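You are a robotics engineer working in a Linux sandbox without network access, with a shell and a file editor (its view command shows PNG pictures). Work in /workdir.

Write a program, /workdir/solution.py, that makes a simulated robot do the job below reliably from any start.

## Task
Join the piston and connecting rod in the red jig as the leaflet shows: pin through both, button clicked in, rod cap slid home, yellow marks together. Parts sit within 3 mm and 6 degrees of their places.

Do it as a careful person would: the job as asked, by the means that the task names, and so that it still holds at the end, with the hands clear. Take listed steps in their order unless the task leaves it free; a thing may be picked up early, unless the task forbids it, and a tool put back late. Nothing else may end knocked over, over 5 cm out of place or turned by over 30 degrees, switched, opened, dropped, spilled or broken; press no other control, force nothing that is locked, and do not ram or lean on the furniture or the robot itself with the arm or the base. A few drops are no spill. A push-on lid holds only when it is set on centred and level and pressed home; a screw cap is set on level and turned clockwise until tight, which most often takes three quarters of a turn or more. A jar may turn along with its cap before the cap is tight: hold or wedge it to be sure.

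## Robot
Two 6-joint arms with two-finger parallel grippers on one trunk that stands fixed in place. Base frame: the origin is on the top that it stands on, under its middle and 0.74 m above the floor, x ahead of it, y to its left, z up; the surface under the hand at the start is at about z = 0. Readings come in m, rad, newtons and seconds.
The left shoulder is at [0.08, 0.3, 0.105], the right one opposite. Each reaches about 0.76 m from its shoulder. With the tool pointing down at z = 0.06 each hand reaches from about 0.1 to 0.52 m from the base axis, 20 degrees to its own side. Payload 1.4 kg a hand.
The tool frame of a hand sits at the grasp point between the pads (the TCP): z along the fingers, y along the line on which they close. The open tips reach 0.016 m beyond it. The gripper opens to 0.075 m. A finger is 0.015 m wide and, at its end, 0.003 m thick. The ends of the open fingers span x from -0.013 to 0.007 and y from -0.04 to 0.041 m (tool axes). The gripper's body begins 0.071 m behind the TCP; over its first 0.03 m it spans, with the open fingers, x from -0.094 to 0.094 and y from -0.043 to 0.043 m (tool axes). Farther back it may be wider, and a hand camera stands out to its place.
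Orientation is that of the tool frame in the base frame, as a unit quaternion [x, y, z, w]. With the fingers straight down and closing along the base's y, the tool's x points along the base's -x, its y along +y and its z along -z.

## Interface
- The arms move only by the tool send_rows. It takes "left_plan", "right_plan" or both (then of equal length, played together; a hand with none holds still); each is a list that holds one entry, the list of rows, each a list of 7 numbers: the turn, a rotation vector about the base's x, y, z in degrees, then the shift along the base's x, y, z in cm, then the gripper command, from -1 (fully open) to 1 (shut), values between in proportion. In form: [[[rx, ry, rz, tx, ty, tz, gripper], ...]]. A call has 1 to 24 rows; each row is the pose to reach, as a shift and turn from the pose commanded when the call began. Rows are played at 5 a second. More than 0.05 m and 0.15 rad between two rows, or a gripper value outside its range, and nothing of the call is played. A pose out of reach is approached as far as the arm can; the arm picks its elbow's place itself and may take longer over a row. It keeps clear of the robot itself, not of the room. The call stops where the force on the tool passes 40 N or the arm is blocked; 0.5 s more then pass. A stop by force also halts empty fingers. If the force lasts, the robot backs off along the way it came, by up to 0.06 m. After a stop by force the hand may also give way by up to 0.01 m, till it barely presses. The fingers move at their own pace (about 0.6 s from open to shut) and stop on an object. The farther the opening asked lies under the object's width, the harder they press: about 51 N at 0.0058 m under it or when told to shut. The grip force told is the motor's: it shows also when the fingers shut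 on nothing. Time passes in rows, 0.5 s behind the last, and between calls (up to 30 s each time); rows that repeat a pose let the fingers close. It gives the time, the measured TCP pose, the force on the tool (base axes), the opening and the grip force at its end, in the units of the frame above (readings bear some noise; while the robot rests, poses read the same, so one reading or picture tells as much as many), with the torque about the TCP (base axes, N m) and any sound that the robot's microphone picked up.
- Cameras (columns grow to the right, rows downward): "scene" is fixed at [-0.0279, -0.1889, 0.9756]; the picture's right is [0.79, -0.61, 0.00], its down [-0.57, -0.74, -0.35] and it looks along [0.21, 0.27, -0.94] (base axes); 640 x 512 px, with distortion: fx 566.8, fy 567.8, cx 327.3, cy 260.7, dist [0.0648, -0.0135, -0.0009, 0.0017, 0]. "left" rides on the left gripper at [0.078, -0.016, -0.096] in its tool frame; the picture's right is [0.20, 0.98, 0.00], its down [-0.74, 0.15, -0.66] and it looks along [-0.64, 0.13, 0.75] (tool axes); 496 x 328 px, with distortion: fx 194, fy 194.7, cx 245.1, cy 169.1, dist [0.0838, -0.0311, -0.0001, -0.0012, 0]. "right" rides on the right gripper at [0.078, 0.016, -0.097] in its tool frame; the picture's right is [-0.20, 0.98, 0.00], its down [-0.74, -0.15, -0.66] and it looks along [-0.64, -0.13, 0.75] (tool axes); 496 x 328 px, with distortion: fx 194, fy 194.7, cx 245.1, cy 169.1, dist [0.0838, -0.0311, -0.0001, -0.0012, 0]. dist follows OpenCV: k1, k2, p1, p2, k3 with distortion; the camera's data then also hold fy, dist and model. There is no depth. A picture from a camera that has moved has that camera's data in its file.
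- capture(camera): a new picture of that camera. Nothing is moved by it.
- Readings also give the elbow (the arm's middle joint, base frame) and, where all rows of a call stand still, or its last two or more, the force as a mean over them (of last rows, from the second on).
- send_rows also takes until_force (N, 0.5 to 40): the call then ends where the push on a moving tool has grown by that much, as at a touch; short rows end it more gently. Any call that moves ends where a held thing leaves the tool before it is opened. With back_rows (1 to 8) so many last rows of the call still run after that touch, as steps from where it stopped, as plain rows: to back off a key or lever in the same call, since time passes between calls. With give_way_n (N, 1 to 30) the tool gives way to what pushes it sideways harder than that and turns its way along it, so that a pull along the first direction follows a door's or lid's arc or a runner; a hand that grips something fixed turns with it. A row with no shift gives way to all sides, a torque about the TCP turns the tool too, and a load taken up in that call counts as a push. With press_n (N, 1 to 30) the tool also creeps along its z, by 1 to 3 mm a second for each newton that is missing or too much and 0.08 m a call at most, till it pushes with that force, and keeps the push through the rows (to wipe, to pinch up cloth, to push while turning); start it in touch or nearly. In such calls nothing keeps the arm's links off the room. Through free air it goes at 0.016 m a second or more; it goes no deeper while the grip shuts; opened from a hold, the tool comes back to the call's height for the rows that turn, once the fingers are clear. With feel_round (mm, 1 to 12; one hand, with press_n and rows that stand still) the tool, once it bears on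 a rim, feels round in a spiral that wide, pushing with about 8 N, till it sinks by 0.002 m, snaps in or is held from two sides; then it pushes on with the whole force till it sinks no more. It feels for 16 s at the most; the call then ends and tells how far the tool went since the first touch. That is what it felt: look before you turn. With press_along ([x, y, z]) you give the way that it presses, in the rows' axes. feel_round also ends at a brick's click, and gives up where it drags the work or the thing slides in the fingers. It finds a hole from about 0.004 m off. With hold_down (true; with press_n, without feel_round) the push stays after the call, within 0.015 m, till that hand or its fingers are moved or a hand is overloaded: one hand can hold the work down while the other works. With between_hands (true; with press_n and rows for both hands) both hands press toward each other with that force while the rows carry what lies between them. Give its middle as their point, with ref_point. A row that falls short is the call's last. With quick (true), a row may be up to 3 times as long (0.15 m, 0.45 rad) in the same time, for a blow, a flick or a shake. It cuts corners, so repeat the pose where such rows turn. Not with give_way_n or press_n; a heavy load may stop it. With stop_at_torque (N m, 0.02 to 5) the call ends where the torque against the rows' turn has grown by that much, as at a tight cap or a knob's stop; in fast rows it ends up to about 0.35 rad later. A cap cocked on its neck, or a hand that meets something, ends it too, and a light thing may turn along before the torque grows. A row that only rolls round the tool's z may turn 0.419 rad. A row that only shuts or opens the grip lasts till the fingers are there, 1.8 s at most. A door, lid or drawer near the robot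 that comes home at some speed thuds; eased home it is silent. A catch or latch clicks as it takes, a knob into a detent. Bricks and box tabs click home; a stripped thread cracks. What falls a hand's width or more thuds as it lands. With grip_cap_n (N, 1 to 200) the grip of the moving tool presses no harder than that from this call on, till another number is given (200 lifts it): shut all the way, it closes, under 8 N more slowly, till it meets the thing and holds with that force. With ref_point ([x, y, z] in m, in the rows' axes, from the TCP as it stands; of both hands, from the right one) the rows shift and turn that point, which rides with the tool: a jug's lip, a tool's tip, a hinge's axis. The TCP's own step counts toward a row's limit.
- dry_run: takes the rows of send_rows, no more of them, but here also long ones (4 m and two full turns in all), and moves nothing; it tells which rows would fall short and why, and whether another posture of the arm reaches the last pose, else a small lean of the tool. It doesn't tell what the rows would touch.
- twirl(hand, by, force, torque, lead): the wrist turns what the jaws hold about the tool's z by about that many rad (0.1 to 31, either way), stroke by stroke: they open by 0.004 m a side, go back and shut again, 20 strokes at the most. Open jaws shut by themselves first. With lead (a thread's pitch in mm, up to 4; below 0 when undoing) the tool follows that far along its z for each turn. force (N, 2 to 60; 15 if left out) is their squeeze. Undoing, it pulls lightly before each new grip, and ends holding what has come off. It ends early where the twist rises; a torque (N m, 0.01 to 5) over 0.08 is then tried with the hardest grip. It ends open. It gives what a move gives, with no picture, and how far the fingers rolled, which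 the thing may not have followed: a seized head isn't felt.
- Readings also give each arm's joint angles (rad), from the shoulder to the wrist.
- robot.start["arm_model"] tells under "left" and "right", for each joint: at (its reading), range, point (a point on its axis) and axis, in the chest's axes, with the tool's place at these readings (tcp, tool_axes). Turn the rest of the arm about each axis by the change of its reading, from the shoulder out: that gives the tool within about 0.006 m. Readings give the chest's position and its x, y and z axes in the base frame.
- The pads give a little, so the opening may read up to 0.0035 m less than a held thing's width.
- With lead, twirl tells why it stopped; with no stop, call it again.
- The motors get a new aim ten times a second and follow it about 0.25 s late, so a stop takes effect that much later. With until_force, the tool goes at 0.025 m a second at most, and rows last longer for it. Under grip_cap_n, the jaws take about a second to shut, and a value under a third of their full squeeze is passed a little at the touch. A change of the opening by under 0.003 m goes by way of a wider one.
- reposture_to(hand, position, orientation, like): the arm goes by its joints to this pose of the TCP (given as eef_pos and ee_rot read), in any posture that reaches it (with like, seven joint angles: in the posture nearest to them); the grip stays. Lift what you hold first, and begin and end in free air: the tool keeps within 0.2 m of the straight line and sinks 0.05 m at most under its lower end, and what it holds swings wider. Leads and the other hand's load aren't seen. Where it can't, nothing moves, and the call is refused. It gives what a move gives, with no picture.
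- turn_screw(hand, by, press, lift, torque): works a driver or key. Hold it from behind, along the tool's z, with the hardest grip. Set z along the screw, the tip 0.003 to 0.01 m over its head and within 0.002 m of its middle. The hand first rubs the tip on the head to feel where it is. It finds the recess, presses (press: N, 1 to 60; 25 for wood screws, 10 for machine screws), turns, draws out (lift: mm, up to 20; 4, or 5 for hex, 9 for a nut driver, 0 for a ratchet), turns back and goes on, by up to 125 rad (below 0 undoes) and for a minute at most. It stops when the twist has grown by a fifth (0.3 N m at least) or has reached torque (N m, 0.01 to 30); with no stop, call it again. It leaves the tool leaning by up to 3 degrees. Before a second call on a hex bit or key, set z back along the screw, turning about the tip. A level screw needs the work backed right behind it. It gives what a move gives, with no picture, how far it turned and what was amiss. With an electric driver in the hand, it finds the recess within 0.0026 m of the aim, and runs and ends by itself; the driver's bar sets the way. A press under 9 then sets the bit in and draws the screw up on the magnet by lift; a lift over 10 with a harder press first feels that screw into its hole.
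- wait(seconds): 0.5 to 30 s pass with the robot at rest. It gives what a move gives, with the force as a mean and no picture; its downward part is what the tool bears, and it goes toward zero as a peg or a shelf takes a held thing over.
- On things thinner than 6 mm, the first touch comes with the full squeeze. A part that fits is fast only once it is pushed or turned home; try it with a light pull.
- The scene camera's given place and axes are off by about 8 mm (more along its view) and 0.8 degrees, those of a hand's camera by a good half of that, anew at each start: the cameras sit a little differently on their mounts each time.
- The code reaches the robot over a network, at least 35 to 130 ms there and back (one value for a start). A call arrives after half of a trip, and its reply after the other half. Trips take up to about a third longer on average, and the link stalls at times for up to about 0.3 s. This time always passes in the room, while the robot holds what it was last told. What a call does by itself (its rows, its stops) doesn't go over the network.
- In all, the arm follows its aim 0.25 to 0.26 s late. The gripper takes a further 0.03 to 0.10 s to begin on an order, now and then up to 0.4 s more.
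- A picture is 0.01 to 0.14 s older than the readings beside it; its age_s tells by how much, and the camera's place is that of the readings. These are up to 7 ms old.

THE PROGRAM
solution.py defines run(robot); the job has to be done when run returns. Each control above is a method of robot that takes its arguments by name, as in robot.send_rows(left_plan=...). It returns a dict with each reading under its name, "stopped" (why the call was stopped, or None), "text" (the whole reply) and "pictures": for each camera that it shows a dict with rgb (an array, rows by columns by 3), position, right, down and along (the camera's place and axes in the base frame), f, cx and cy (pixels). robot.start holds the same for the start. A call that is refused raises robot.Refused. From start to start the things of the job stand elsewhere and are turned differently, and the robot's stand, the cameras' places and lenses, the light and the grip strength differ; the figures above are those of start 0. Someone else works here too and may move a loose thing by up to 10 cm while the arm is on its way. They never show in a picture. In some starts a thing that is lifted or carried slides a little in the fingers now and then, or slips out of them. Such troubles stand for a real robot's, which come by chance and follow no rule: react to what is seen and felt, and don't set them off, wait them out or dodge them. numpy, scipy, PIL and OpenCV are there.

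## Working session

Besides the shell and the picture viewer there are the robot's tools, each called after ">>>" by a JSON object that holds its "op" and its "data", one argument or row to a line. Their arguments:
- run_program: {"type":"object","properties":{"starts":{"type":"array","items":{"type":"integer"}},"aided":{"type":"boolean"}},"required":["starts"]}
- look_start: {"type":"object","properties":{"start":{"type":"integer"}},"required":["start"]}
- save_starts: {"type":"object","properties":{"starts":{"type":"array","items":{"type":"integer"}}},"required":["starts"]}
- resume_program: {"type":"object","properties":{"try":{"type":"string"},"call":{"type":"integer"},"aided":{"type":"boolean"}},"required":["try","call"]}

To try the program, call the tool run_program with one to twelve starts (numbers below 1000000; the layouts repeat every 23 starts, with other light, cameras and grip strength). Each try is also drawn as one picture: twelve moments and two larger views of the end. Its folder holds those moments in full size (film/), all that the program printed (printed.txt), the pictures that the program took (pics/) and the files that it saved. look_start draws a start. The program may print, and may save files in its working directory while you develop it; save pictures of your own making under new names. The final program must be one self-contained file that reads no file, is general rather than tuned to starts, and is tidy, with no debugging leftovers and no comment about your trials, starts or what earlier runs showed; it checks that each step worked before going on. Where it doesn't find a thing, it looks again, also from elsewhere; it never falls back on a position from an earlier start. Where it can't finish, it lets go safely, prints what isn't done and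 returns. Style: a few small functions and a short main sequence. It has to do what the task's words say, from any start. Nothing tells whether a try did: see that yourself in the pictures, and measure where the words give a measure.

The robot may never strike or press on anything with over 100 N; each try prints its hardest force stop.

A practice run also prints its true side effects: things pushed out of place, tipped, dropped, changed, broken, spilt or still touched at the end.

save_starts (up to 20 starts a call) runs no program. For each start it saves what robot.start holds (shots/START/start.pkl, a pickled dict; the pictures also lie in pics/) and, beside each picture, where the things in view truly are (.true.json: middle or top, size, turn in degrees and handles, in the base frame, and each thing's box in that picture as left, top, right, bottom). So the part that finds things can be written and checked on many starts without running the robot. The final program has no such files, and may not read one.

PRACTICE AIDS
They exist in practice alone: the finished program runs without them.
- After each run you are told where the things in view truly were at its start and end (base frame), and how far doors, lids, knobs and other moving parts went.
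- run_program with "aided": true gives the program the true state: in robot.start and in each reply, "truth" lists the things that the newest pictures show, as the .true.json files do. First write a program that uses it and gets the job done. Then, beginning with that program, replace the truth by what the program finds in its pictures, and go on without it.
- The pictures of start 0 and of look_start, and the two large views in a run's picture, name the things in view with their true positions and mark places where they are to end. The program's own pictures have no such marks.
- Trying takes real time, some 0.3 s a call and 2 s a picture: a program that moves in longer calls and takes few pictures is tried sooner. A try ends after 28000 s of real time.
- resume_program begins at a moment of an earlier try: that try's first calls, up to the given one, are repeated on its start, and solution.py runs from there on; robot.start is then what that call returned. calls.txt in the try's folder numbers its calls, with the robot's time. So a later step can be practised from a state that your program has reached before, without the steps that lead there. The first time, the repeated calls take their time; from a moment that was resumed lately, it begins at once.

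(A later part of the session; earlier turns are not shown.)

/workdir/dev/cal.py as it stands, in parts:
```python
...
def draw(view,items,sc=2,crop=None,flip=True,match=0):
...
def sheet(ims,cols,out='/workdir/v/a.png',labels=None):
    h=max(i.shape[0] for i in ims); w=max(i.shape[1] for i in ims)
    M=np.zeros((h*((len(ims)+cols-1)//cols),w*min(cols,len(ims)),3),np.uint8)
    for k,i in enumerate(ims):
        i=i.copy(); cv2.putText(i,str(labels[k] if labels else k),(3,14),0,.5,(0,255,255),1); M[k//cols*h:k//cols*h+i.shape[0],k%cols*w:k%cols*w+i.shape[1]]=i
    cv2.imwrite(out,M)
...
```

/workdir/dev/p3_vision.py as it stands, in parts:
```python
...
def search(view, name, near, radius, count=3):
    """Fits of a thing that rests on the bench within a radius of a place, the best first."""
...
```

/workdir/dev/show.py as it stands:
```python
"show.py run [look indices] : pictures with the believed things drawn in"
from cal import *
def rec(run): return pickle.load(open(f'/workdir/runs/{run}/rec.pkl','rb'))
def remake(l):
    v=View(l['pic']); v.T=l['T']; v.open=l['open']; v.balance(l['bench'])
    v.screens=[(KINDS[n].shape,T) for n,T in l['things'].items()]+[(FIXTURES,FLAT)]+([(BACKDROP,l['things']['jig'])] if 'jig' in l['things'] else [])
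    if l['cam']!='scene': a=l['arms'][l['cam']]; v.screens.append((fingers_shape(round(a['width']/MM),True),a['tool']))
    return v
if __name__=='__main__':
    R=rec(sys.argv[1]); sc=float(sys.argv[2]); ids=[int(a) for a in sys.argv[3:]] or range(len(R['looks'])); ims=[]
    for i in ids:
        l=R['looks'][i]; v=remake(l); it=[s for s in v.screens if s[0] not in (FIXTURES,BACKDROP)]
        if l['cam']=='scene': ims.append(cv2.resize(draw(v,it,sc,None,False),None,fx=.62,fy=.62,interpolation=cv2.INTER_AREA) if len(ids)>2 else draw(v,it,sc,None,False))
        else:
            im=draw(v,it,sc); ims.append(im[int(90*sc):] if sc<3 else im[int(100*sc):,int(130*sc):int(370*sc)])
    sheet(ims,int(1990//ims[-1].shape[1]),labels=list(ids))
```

```bash
cd /workdir/runs; for s in 9 1 5 21; do echo == $s; grep look 014_start$s/notes.txt | head -22 | cut -c1-150; done; tail -12 014_start1/notes.txt | grep -v '\^' | cut -c1-150; cd ../dev; python show.py 014_start9 1.3 0 1 2 3 4 5 6 7 8 9 10 11
```

```text
== 9
look 0 scene call 3 cpu 0.2 
look 1 left call 10 cpu 0.5 fing=0.78/0.6/4 jig=0.68/0.9/5
look 2 left call 12 cpu 0.5 fing=0.83/0.6/0 jig=0.60/1.0/1 crad=0.44/1.0/1 leaf=0.91/0.2/1 sock=0.66/0.6/0
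look 3 left call 14 cpu 0.3 fing=0.85/0.6/0 jig=0.60/1.0/1 sock=0.73/1.0/0
look 4 right call 17 cpu 0.4 fing=0.82/0.6/2 jig=0.55/0.7/14
look 5 right call 19 cpu 0.3 fing=0.83/0.6/0 jig=0.58/0.5/9 sock=0.45/0.3/0
look 6 right call 21 cpu 0.3 fing=0.86/0.6/0 jig=0.47/0.8/2 leaf=0.90/0.3/1
look 7 scene call 24 cpu 0.4 jig=0.73/1.0/0 crad=0.50/1.0/0 leaf=0.76/1.0/2 sock=0.67/1.0/0
look 8 left call 26 cpu 0.2 fing=0.79/0.6/0 jig=0.57/0.6/1
look 9 right call 30 cpu 0.2 fing=0.85/0.6/0 jig=0.58/0.4/4 sock=0.40/0.8/1
look 10 right call 32 cpu 0.1 sock=0.52/0.7/1
look 11 left call 35 cpu 0.2 crad=0.41/0.4/3 leaf=0.76/0.4/0
look 12 right call 39 cpu 0.3 jig=0.61/0.5/4 leaf=0.93/0.2/0
look 13 right call 41 cpu 0.2 jig=0.54/0.5/1 leaf=0.92/0.2/1
look 14 right call 43 cpu 0.2 sock=0.50/1.0/4
look 15 right call 45 cpu 0.1 
look 16 right call 48 cpu 0.2 jig=0.65/0.5/4
look 17 right call 50 cpu 0.2 jig=0.51/0.5/2 crad=0.51/0.5/2
look 18 right call 52 cpu 0.2 jig=0.59/0.4/1 sock=0.38/0.8/0
look 19 right call 54 cpu 0.2 jig=0.50/0.7/2
look 20 right call 57 cpu 0.1 sock=0.53/0.7/1
look 21 left call 60 cpu 0.2 crad=0.41/0.4/0 leaf=0.77/0.4/0
== 1
look 0 scene call 3 cpu 0.1 
look 1 left call 4 cpu 0.2 fing=0.79/0.5/4
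look 2 right call 5 cpu 0.2 fing=0.70/0.6/7
look 3 scene call 8 cpu 0.1 
look 4 left call 13 cpu 0.4 fing=0.76/0.5/1 jig=0.69/0.8/13
look 5 left call 15 cpu 0.3 fing=0.84/0.5/0 jig=0.66/0.5/1 crad=0.54/0.3/0 leaf=0.93/0.2/1
look 6 left call 17 cpu 0.4 fing=0.79/0.5/0 jig=0.65/0.8/1 leaf=0.93/0.3/0
look 7 right call 21 cpu 0.5 fing=0.74/0.6/0 jig=0.58/0.8/2 sock=0.64/0.6/3
look 8 right call 23 cpu 0.5 fing=0.79/0.6/0 jig=0.57/0.9/2 crad=0.51/0.5/0 sock=0.59/1.0/4 leaf=0.86/0.3/1
look 9 right call 25 cpu 0.3 fing=0.80/0.6/0 jig=0.59/0.8/3 sock=0.54/0.7/1 leaf=0.82/0.3/1
look 10 scene call 27 cpu 0.2 crad=0.60/0.5/1 sock=0.77/0.5/1 leaf=0.83/0.3/0
look 11 left call 30 cpu 0.3 jig=0.64/0.5/1 sock=0.67/0.6/0 leaf=0.95/0.2/2
look 12 right call 35 cpu 0.3 jig=0.62/0.8/1 leaf=0.90/0.3/1
look 13 right call 37 cpu 0.4 jig=0.55/0.5/1 sock=0.59/0.7/0 leaf=0.69/0.3/1
look 14 right call 40 cpu 0.2 jig=0.59/0.7/1 sock=0.60/0.8/0 leaf=0.84/0.2/1
look 15 left call 43 cpu 0.2 crad=0.37/1.0/6
look 16 left call 45 cpu 0.2 jig=0.74/0.7/1 leaf=0.90/0.3/0
look 17 left call 47 cpu 0.3 jig=0.58/0.8/0 sock=0.63/0.7/0
look 18 right call 51 cpu 0.1 sock=0.40/0.7/11
look 19 left call 56 cpu 0.0 
look 20 left call 58 cpu 0.1 jig=0.74/0.4/1
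    cell.look_at(carry(cell.where("jig"), spots.pop(0)), 0.26)
== 5
look 0 scene call 3 cpu 0.1 
look 1 left call 4 cpu 0.2 fing=0.78/0.6/3
look 2 right call 5 cpu 0.2 fing=0.69/0.6/1
look 3 scene call 8 cpu 0.1 
look 4 left call 13 cpu 0.3 fing=0.83/0.6/0 jig=0.34/0.6/7
look 5 left call 15 cpu 0.4 fing=0.72/0.6/0 jig=0.16/0.8/4
look 6 left call 18 cpu 0.3 fing=0.81/0.6/0 jig=0.16/0.8/11
look 7 right call 23 cpu 0.5 fing=0.87/0.6/0 jig=0.29/0.9/6
look 8 right call 25 cpu 0.5 fing=0.83/0.6/0 jig=0.31/0.9/1 sock=0.41/0.4/5
look 9 right call 27 cpu 0.8 fing=0.76/0.6/0 jig=0.32/0.9/3 crad=0.18/0.7/2 sock=0.40/1.0/0
look 10 scene call 29 cpu 0.5 jig=0.46/1.0/1 crad=0.26/1.0/0 leaf=0.30/0.7/1 sock=0.33/1.0/10
look 11 right call 32 cpu 0.3 jig=0.30/0.6/15 crad=0.24/0.4/14
look 12 left call 37 cpu 0.3 jig=0.24/0.6/11
look 13 left call 39 cpu 0.4 jig=0.22/0.3/8 sock=0.26/1.0/10
look 14 right call 42 cpu 0.4 jig=0.28/0.4/9 crad=0.27/0.8/6 leaf=0.04/0.2/0
look 15 right call 45 cpu 0.2 crad=0.19/0.9/5
look 16 right call 47 cpu 0.3 jig=0.27/0.7/4 sock=0.34/1.0/4
look 17 left call 50 cpu 0.2 jig=0.22/0.5/3
look 18 left call 53 cpu 0.1 
look 19 left call 55 cpu 0.2 sock=0.19/1.0/0
look 20 right call 58 cpu 0.2 jig=0.29/0.8/6
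look 21 right call 60 cpu 0.2 crad=0.20/1.0/5
== 21
look 0 scene call 3 cpu 0.1 
look 1 left call 4 cpu 0.2 fing=0.79/0.6/3
look 2 right call 5 cpu 0.2 fing=0.67/0.6/1
look 3 scene call 8 cpu 0.1 
look 4 left call 13 cpu 0.4 fing=0.78/0.6/0 jig=0.65/0.8/3 leaf=0.90/0.3/0
look 5 left call 15 cpu 0.3 fing=0.74/0.6/0 jig=0.61/0.8/2 crad=0.56/0.4/1 sock=0.63/0.4/0 leaf=0.91/0.4/1
look 6 left call 17 cpu 0.3 fing=0.82/0.6/1 jig=0.60/0.5/2 leaf=0.92/0.2/0
look 7 right call 21 cpu 0.4 fing=0.73/0.6/0 jig=0.62/0.8/12 crad=0.42/1.0/5
look 8 right call 23 cpu 0.4 fing=0.71/0.6/1 jig=0.59/1.0/5 crad=0.39/1.0/1 sock=0.58/0.5/1
look 9 right call 25 cpu 0.4 fing=0.66/0.6/1 jig=0.57/0.9/2 crad=0.43/1.0/0 leaf=0.90/0.2/0
look 10 scene call 28 cpu 0.3 jig=0.69/1.0/1 crad=0.42/1.0/0 sock=0.58/0.6/0 leaf=0.88/0.6/2
look 11 right call 31 cpu 0.3 jig=0.70/0.9/1 crad=0.57/0.4/6 sock=0.65/0.6/1
look 12 right call 33 cpu 0.2 jig=0.68/0.8/0 sock=0.66/0.8/0
look 13 right call 36 cpu 0.2 jig=0.60/0.5/2 sock=0.54/0.9/9
look 14 left call 40 cpu 0.3 jig=0.49/0.2/2 crad=0.43/0.9/1
look 15 left call 42 cpu 0.1 
look 16 left call 44 cpu 0.3 jig=0.64/0.7/1 leaf=0.96/0.2/0
look 17 left call 46 cpu 0.3 jig=0.57/0.5/1 crad=0.51/0.7/2
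look 18 right call 49 cpu 0.2 jig=0.67/0.3/0 sock=0.68/0.3/1
look 19 right call 51 cpu 0.1 sock=0.52/0.9/3
look 20 left call 54 cpu 0.2 jig=0.70/0.5/1 crad=0.47/0.6/1
look 21 left call 56 cpu 0.1 crad=0.43/0.3/3
    self.follow(path[1:])
  File "/workdir/dev/rec.py", line 22, in follow
    q0=a.q.copy(); b,fr=a.bias.copy(),a.friction.copy(); r=_follow(a,path,*k,**kw)
  File "/workdir/dev/p6_arm.py", line 118, in follow
    self.send(aims + aims[-1:])
  File "/workdir/dev/p6_arm.py", line 103, in send
    raise Setback(f"the {self.name} arm was held up: {reply['stopped'] or 'out of reach'}")
lib.Setback: the right arm was held up: out of reach
```

View /workdir/v/a.png

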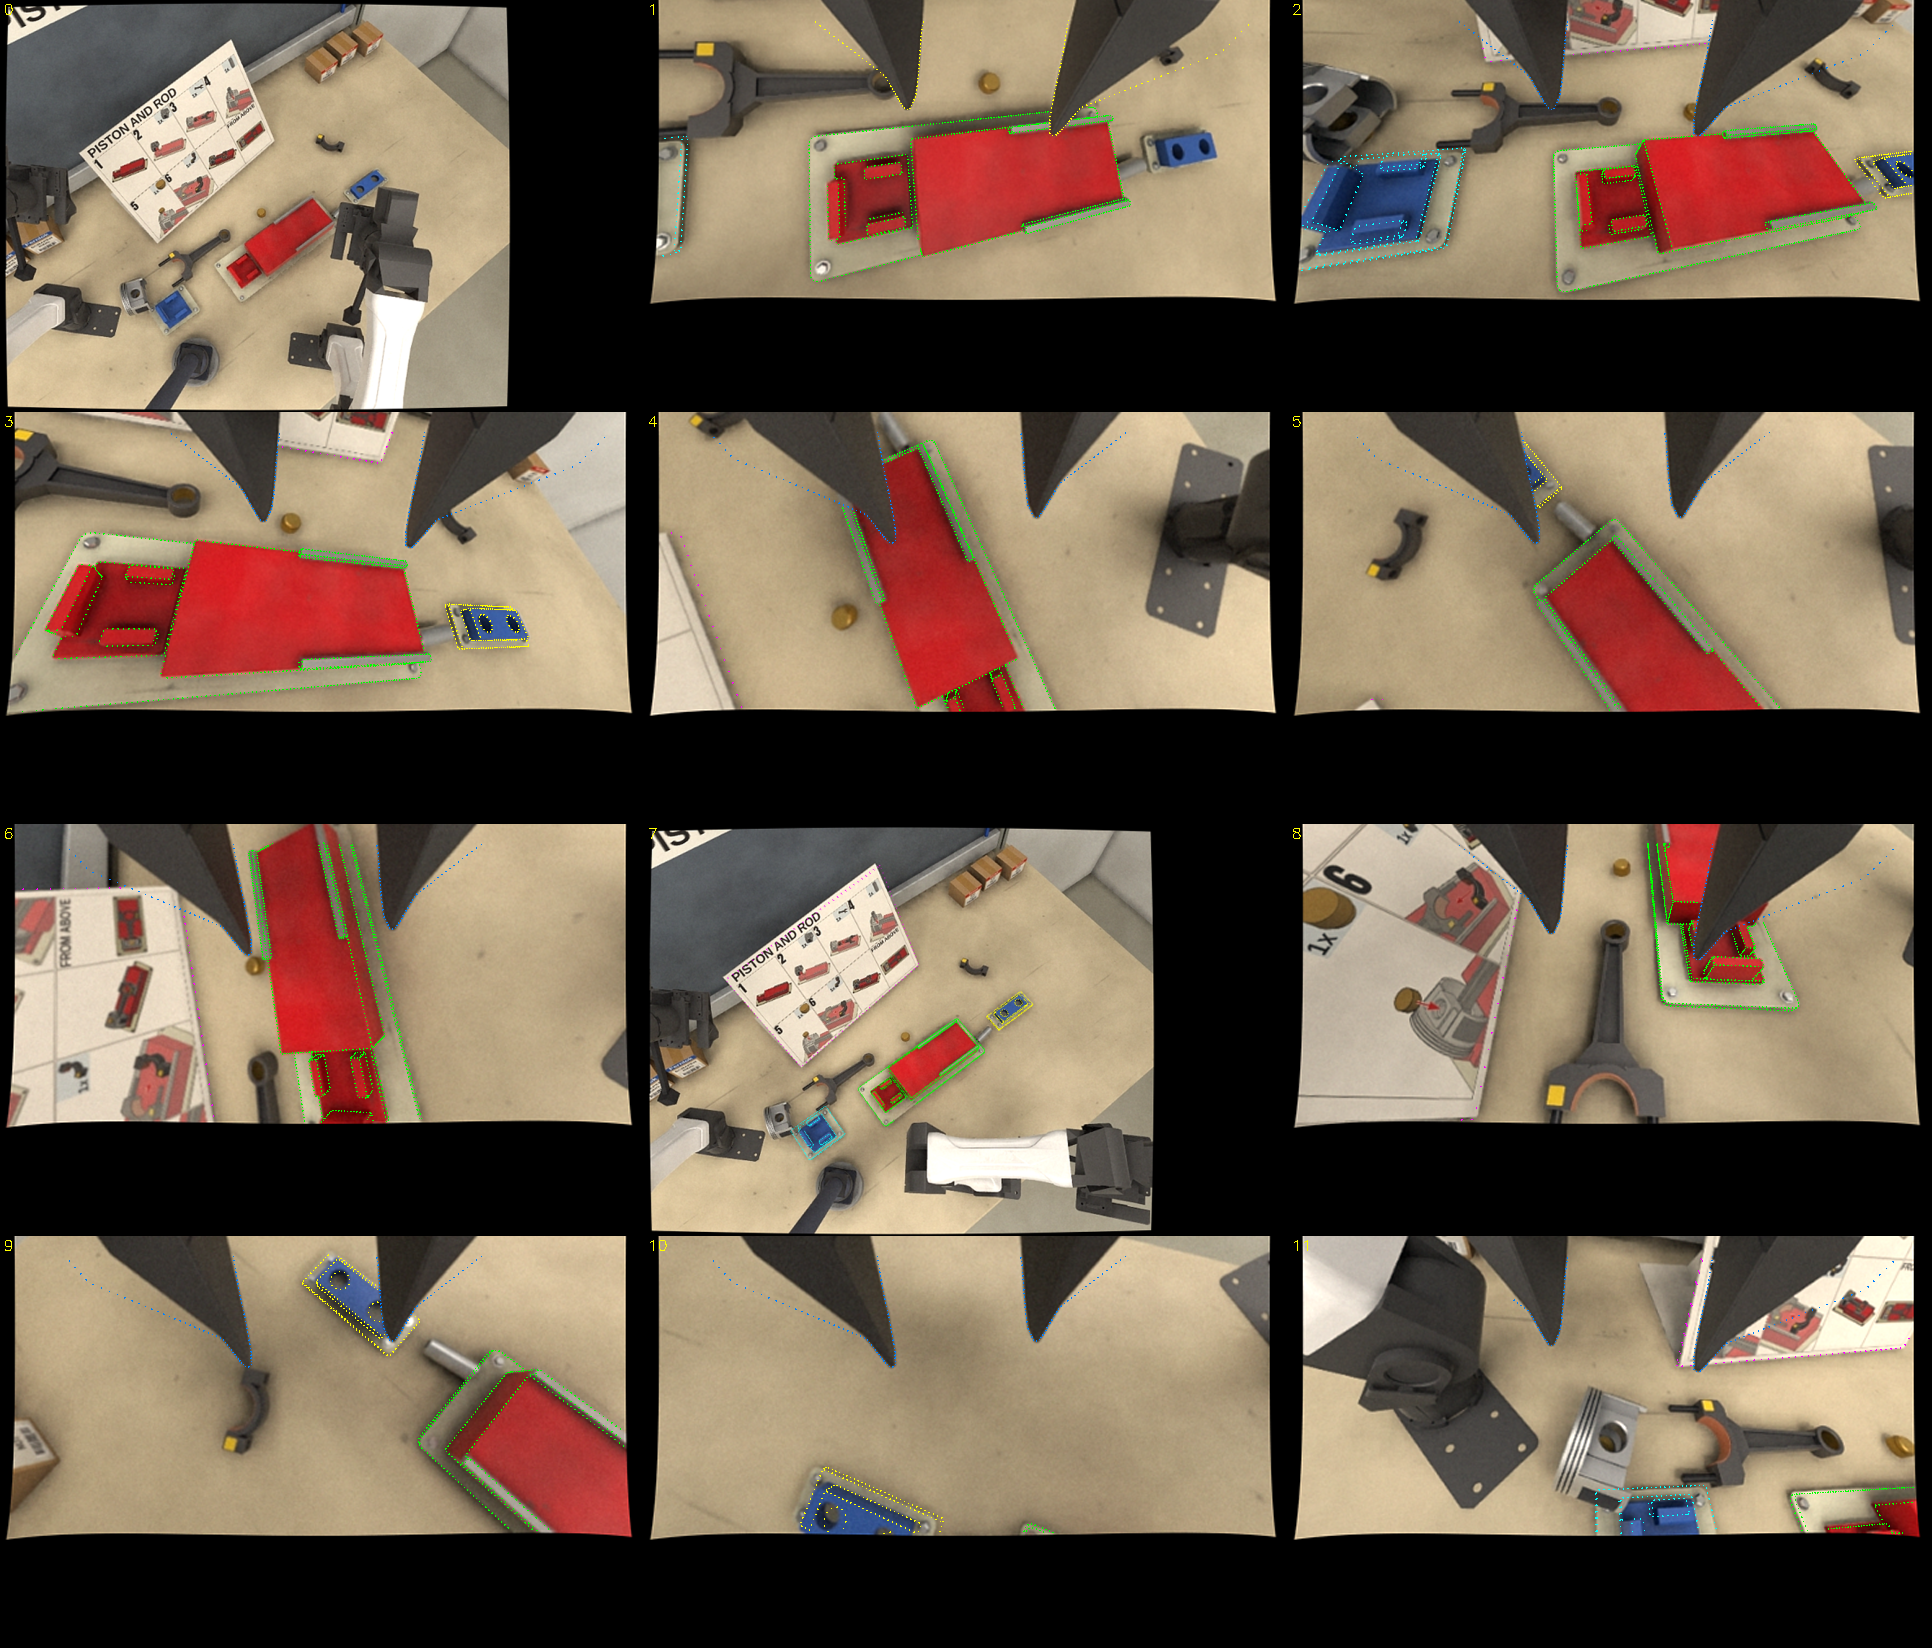

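```bash
cd /workdir/dev; python - <<'E'
from t10 import *
ims=[]
for run,ids in (('014_start5',(0,1,2,3,4,10)),('014_start1',(0,3,10)),('014_start21',(0,3,10))):
    R=rec(run)
    for i in ids:
        l=R['looks'][i]; v=remake(l); it=[s for s in v.screens if s[0] not in (FIXTURES,BACKDROP)]
        im=draw(v,it,1,None,l['cam']!='scene'); 
        m=v.open==0 if l['cam']=='scene' else v.open[::-1,::-1]==0
        im[m]=im[m]*.6+np.array([90,0,0]); ims.append(cv2.resize(im,None,fx=.76,fy=.76,interpolation=cv2.INTER_AREA))
        if i<5:
            v.screens=v.screens[-1:]; F=search(v,'jig',np.array([.3,0,0]),.45,2); print(run,i,[(round(f.score,2),round(f.shown,2),f.T[:2,3].round(2),round(np.arctan2(f.T[1,0],f.T[0,0])/DEG)) for f in F])
sheet(ims,4)
R=rec('014_start1'); k,kw,r=R['calls'][-1]; print(r['text'][:600]); print(R['moves'][-1]['q'],r['right_joint angles'])
E
```

```text
014_start5 0 [(np.float64(0.37), 1.0, array([ 0.26, -0.01]), 89), (np.float64(0.27), 1.0, array([0.26, 0.07]), 86)]
014_start5 1 [(np.float64(0.24), 1.0, array([0.58, 0.18]), -96), (np.float64(0.15), 0.93, array([ 0.55, -0.1 ]), 84)]
014_start5 2 [(np.float64(0.27), 0.93, array([0.6 , 0.16]), -95), (np.float64(0.27), 0.78, array([0.62, 0.22]), -99)]
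014_start5 3 [(np.float64(0.43), 0.74, array([0.26, 0.07]), 89), (np.float64(0.36), 0.98, array([ 0.26, -0.01]), 89)]
014_start5 4 [(np.float64(0.46), 0.71, array([0.26, 0.2 ]), -90), (np.float64(0.26), 0.74, array([0.26, 0.26]), -90)]
014_start1 0 [(np.float64(0.34), 0.91, array([ 0.63, -0.01]), -151)]
014_start1 3 [(np.float64(0.61), 0.61, array([0.25, 0.15]), -90), (np.float64(0.23), 0.98, array([ 0.65, -0.06]), -166)]
014_start21 0 [(np.float64(0.43), 0.51, array([0.3 , 0.22]), 43), (np.float64(0.18), 0.73, array([0.18, 0.11]), 18)]
014_start21 3 [(np.float64(0.65), 0.6, array([0.4 , 0.32]), -136), (np.float64(0.23), 0.96, array([ 0.52, -0.03]), 133)]
time_s: 189.8
left_eef_pos: [0.1228, 0.461, 0.2548]
left_ee_rot: [-0.536, 0.783, 0.179, 0.26]
left_contact_force: [2.3, 1.1, 5.1]
left_torque: [-0.04, 0.17, -0.04]
left_gripper_width: 0.075
left_gripper_force: 0.1
left_joint angles: [-1.197, -0.628, 0.0, 1.778, 1.349, 1.573, 0.002]
left_elbow: [0.0111, 0.174, 0.3191]
right_eef_pos: [0.1583, 0.1486, 0.1545]
right_ee_rot: [0.094, 0.988, 0.12, 0.025]
right_contact_force: [-2.8, -9.7, -6.1]
right_torque: [-0.06, 0.07, 0.1]
right_gripper_width: 0.075
right_gripper_force: 0.2
right_joint angles: [1.258, 0.553, 0.0, 1.023, 1.321, 1.567, 1.45]
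right_e
[-1.196 -0.627  1.775  1.351  1.574  0.   ] [1.258, 0.553, 0.0, 1.023, 1.321, 1.567, 1.45]
```

View /workdir/v/a.png

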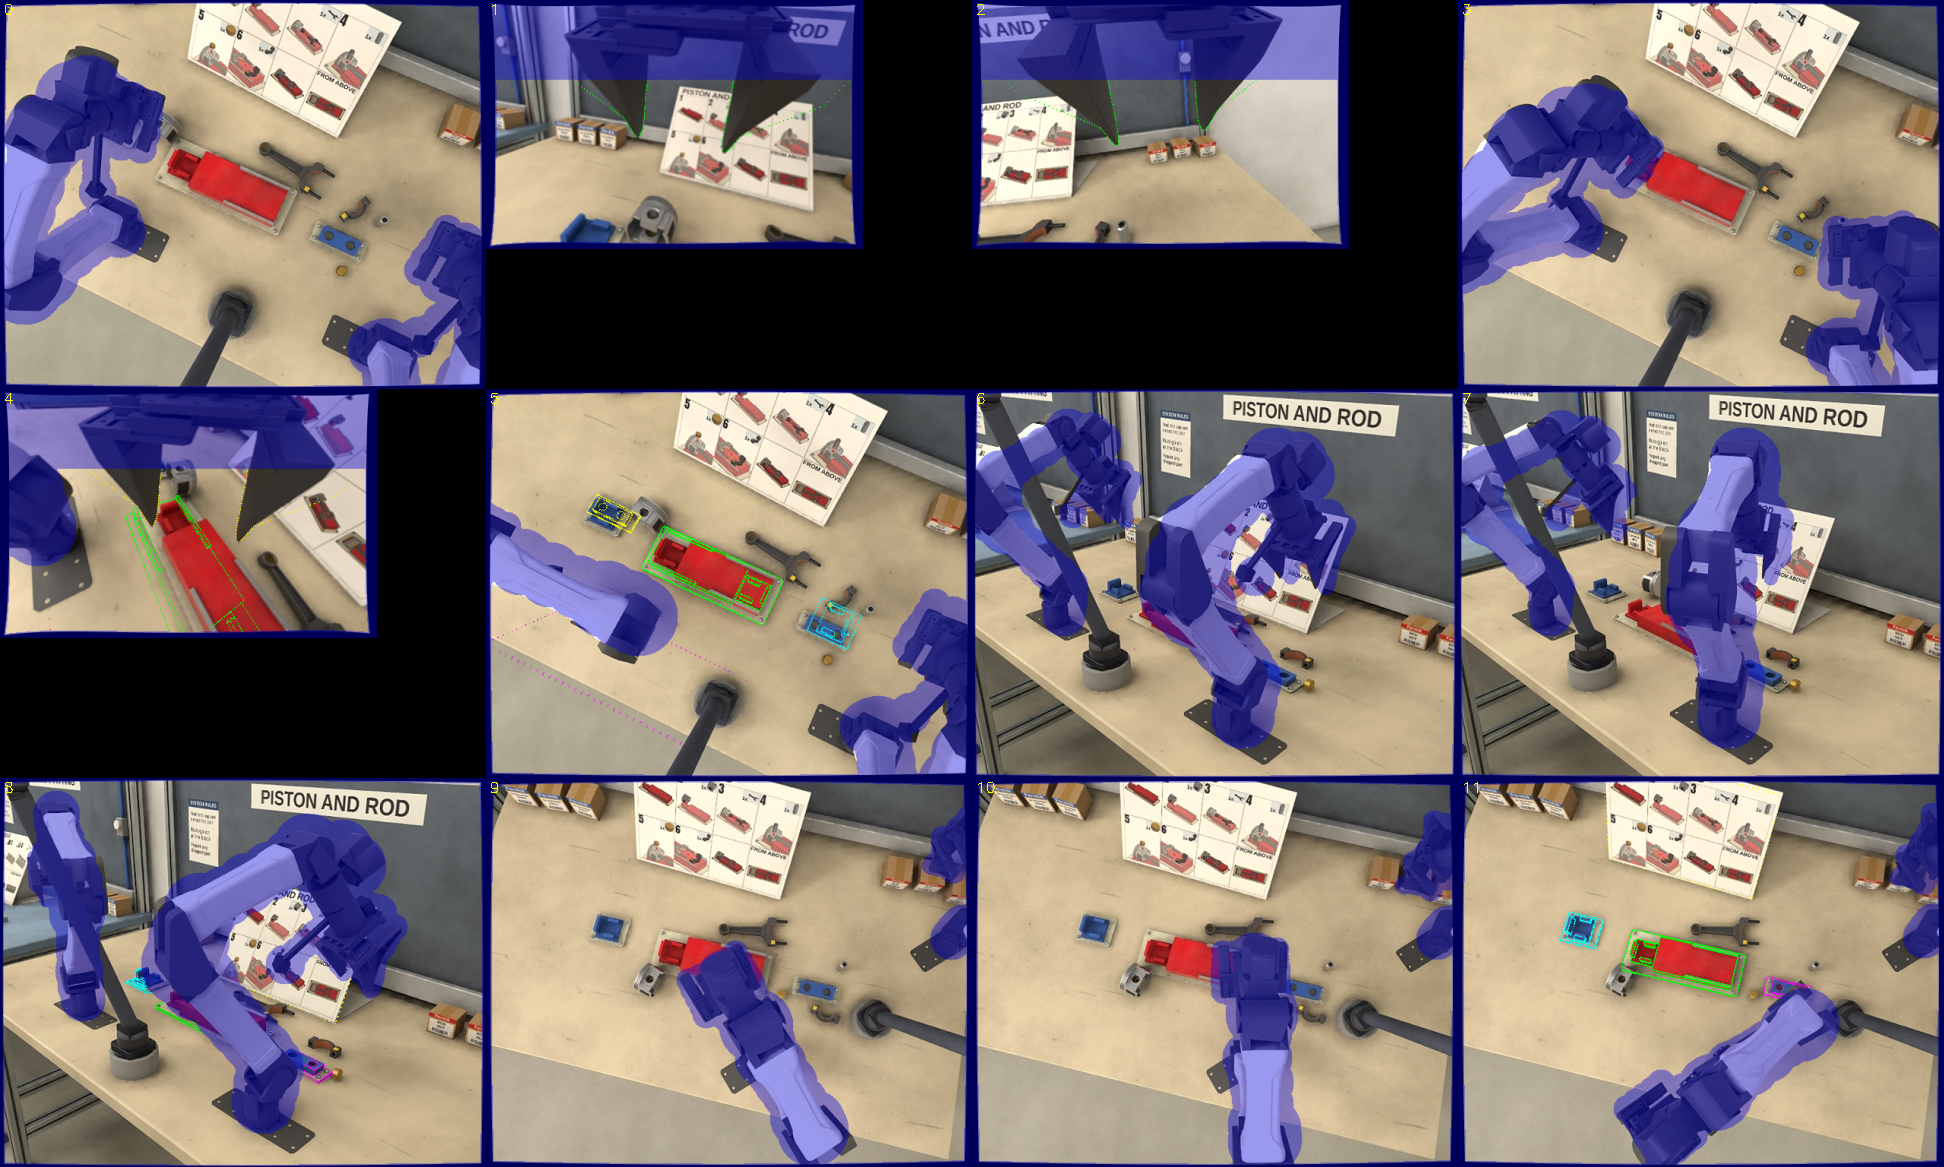

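```bash
cd /workdir/dev; python - <<'E'
from t10 import *
R=rec('014_start1'); k,kw,r=R['calls'][-1]; print(r['text'][600:]); print(len(kw['right_plan'][0]))
print([ (k,list(r.get('pictures',{}))) for k,kw,r in R['calls'][:4]])
E
ls /workdir/runs/014_start1 /workdir/runs/014_start1/pics | head -30; head -8 /workdir/runs/014_start1/calls.txt | cut -c1-200; stat -c '%y %n' /workdir/runs/014_start*/{notes.txt,rec.pkl,film.png,pics/*_scene.png} | cut -c12-19,36-
```

```text
lbow: [0.1088, -0.1491, 0.33]
right hand out of reach, approached as far as the arm can: row 4 (row 4: the arm would meet the other arm; short by 0.005 m and 0.0 rad)
right joints allow a turn about the tool's z of: [0.0, -1.047]
chest position: [0.0, 0.0, 0.1051]
chest axes: [[1.0, 0.0, 0.0], [0.0, 1.0, 0.0], [0.0, 0.0, 1.0]]
7
[('start', []), ('send_rows', []), ('send_rows', []), ('capture', [])]
/workdir/runs/014_start1:
calls.txt
film
film.png
notes.txt
pics
printed.txt
rec.pkl
solution.py

/workdir/runs/014_start1/pics:
000_left.json
000_left.png
000_right.json
000_right.png
000_scene.json
000_scene.png
004_scene.json
004_scene.png
005_left.json
005_left.png
006_right.json
006_right.png
010_scene.json
010_scene.png
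017_left.json
017_left.png
019_left.json
019_left.png
022_left.json
1 3.9 s send_rows
2 7.7 s send_rows
3 7.7 s capture
4 8.6 s capture
5 9.5 s capture
6 13.2 s send_rows
7 15.6 s send_rows
8 15.6 s capture
06:01:03 /workdir/runs/014_start1/notes.txt
06:02:53 /workdir/runs/014_start21/notes.txt
06:05:53 /workdir/runs/014_start5/notes.txt
06:01:45 /workdir/runs/014_start9/notes.txt
06:01:03 /workdir/runs/014_start1/rec.pkl
06:02:53 /workdir/runs/014_start21/rec.pkl
06:05:53 /workdir/runs/014_start5/rec.pkl
06:01:45 /workdir/runs/014_start9/rec.pkl
00:00:00 /workdir/runs/014_start1/film.png
00:00:00 /workdir/runs/014_start21/film.png
00:00:00 /workdir/runs/014_start5/film.png
00:00:00 /workdir/runs/014_start9/film.png
00:00:00 /workdir/runs/014_start1/pics/000_scene.png
00:00:00 /workdir/runs/014_start1/pics/004_scene.png
00:00:00 /workdir/runs/014_start1/pics/010_scene.png
00:00:00 /workdir/runs/014_start1/pics/036_scene.png
00:00:00 /workdir/runs/014_start21/pics/000_scene.png
00:00:00 /workdir/runs/014_start21/pics/004_scene.png
00:00:00 /workdir/runs/014_start21/pics/010_scene.png
00:00:00 /workdir/runs/014_start21/pics/037_scene.png
00:00:00 /workdir/runs/014_start5/pics/000_scene.png
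00:00:00 /workdir/runs/014_start5/pics/004_scene.png
00:00:00 /workdir/runs/014_start5/pics/010_scene.png
00:00:00 /workdir/runs/014_start5/pics/038_scene.png
00:00:00 /workdir/runs/014_start9/pics/000_scene.png
00:00:00 /workdir/runs/014_start9/pics/004_scene.png
00:00:00 /workdir/runs/014_start9/pics/032_scene.png
```

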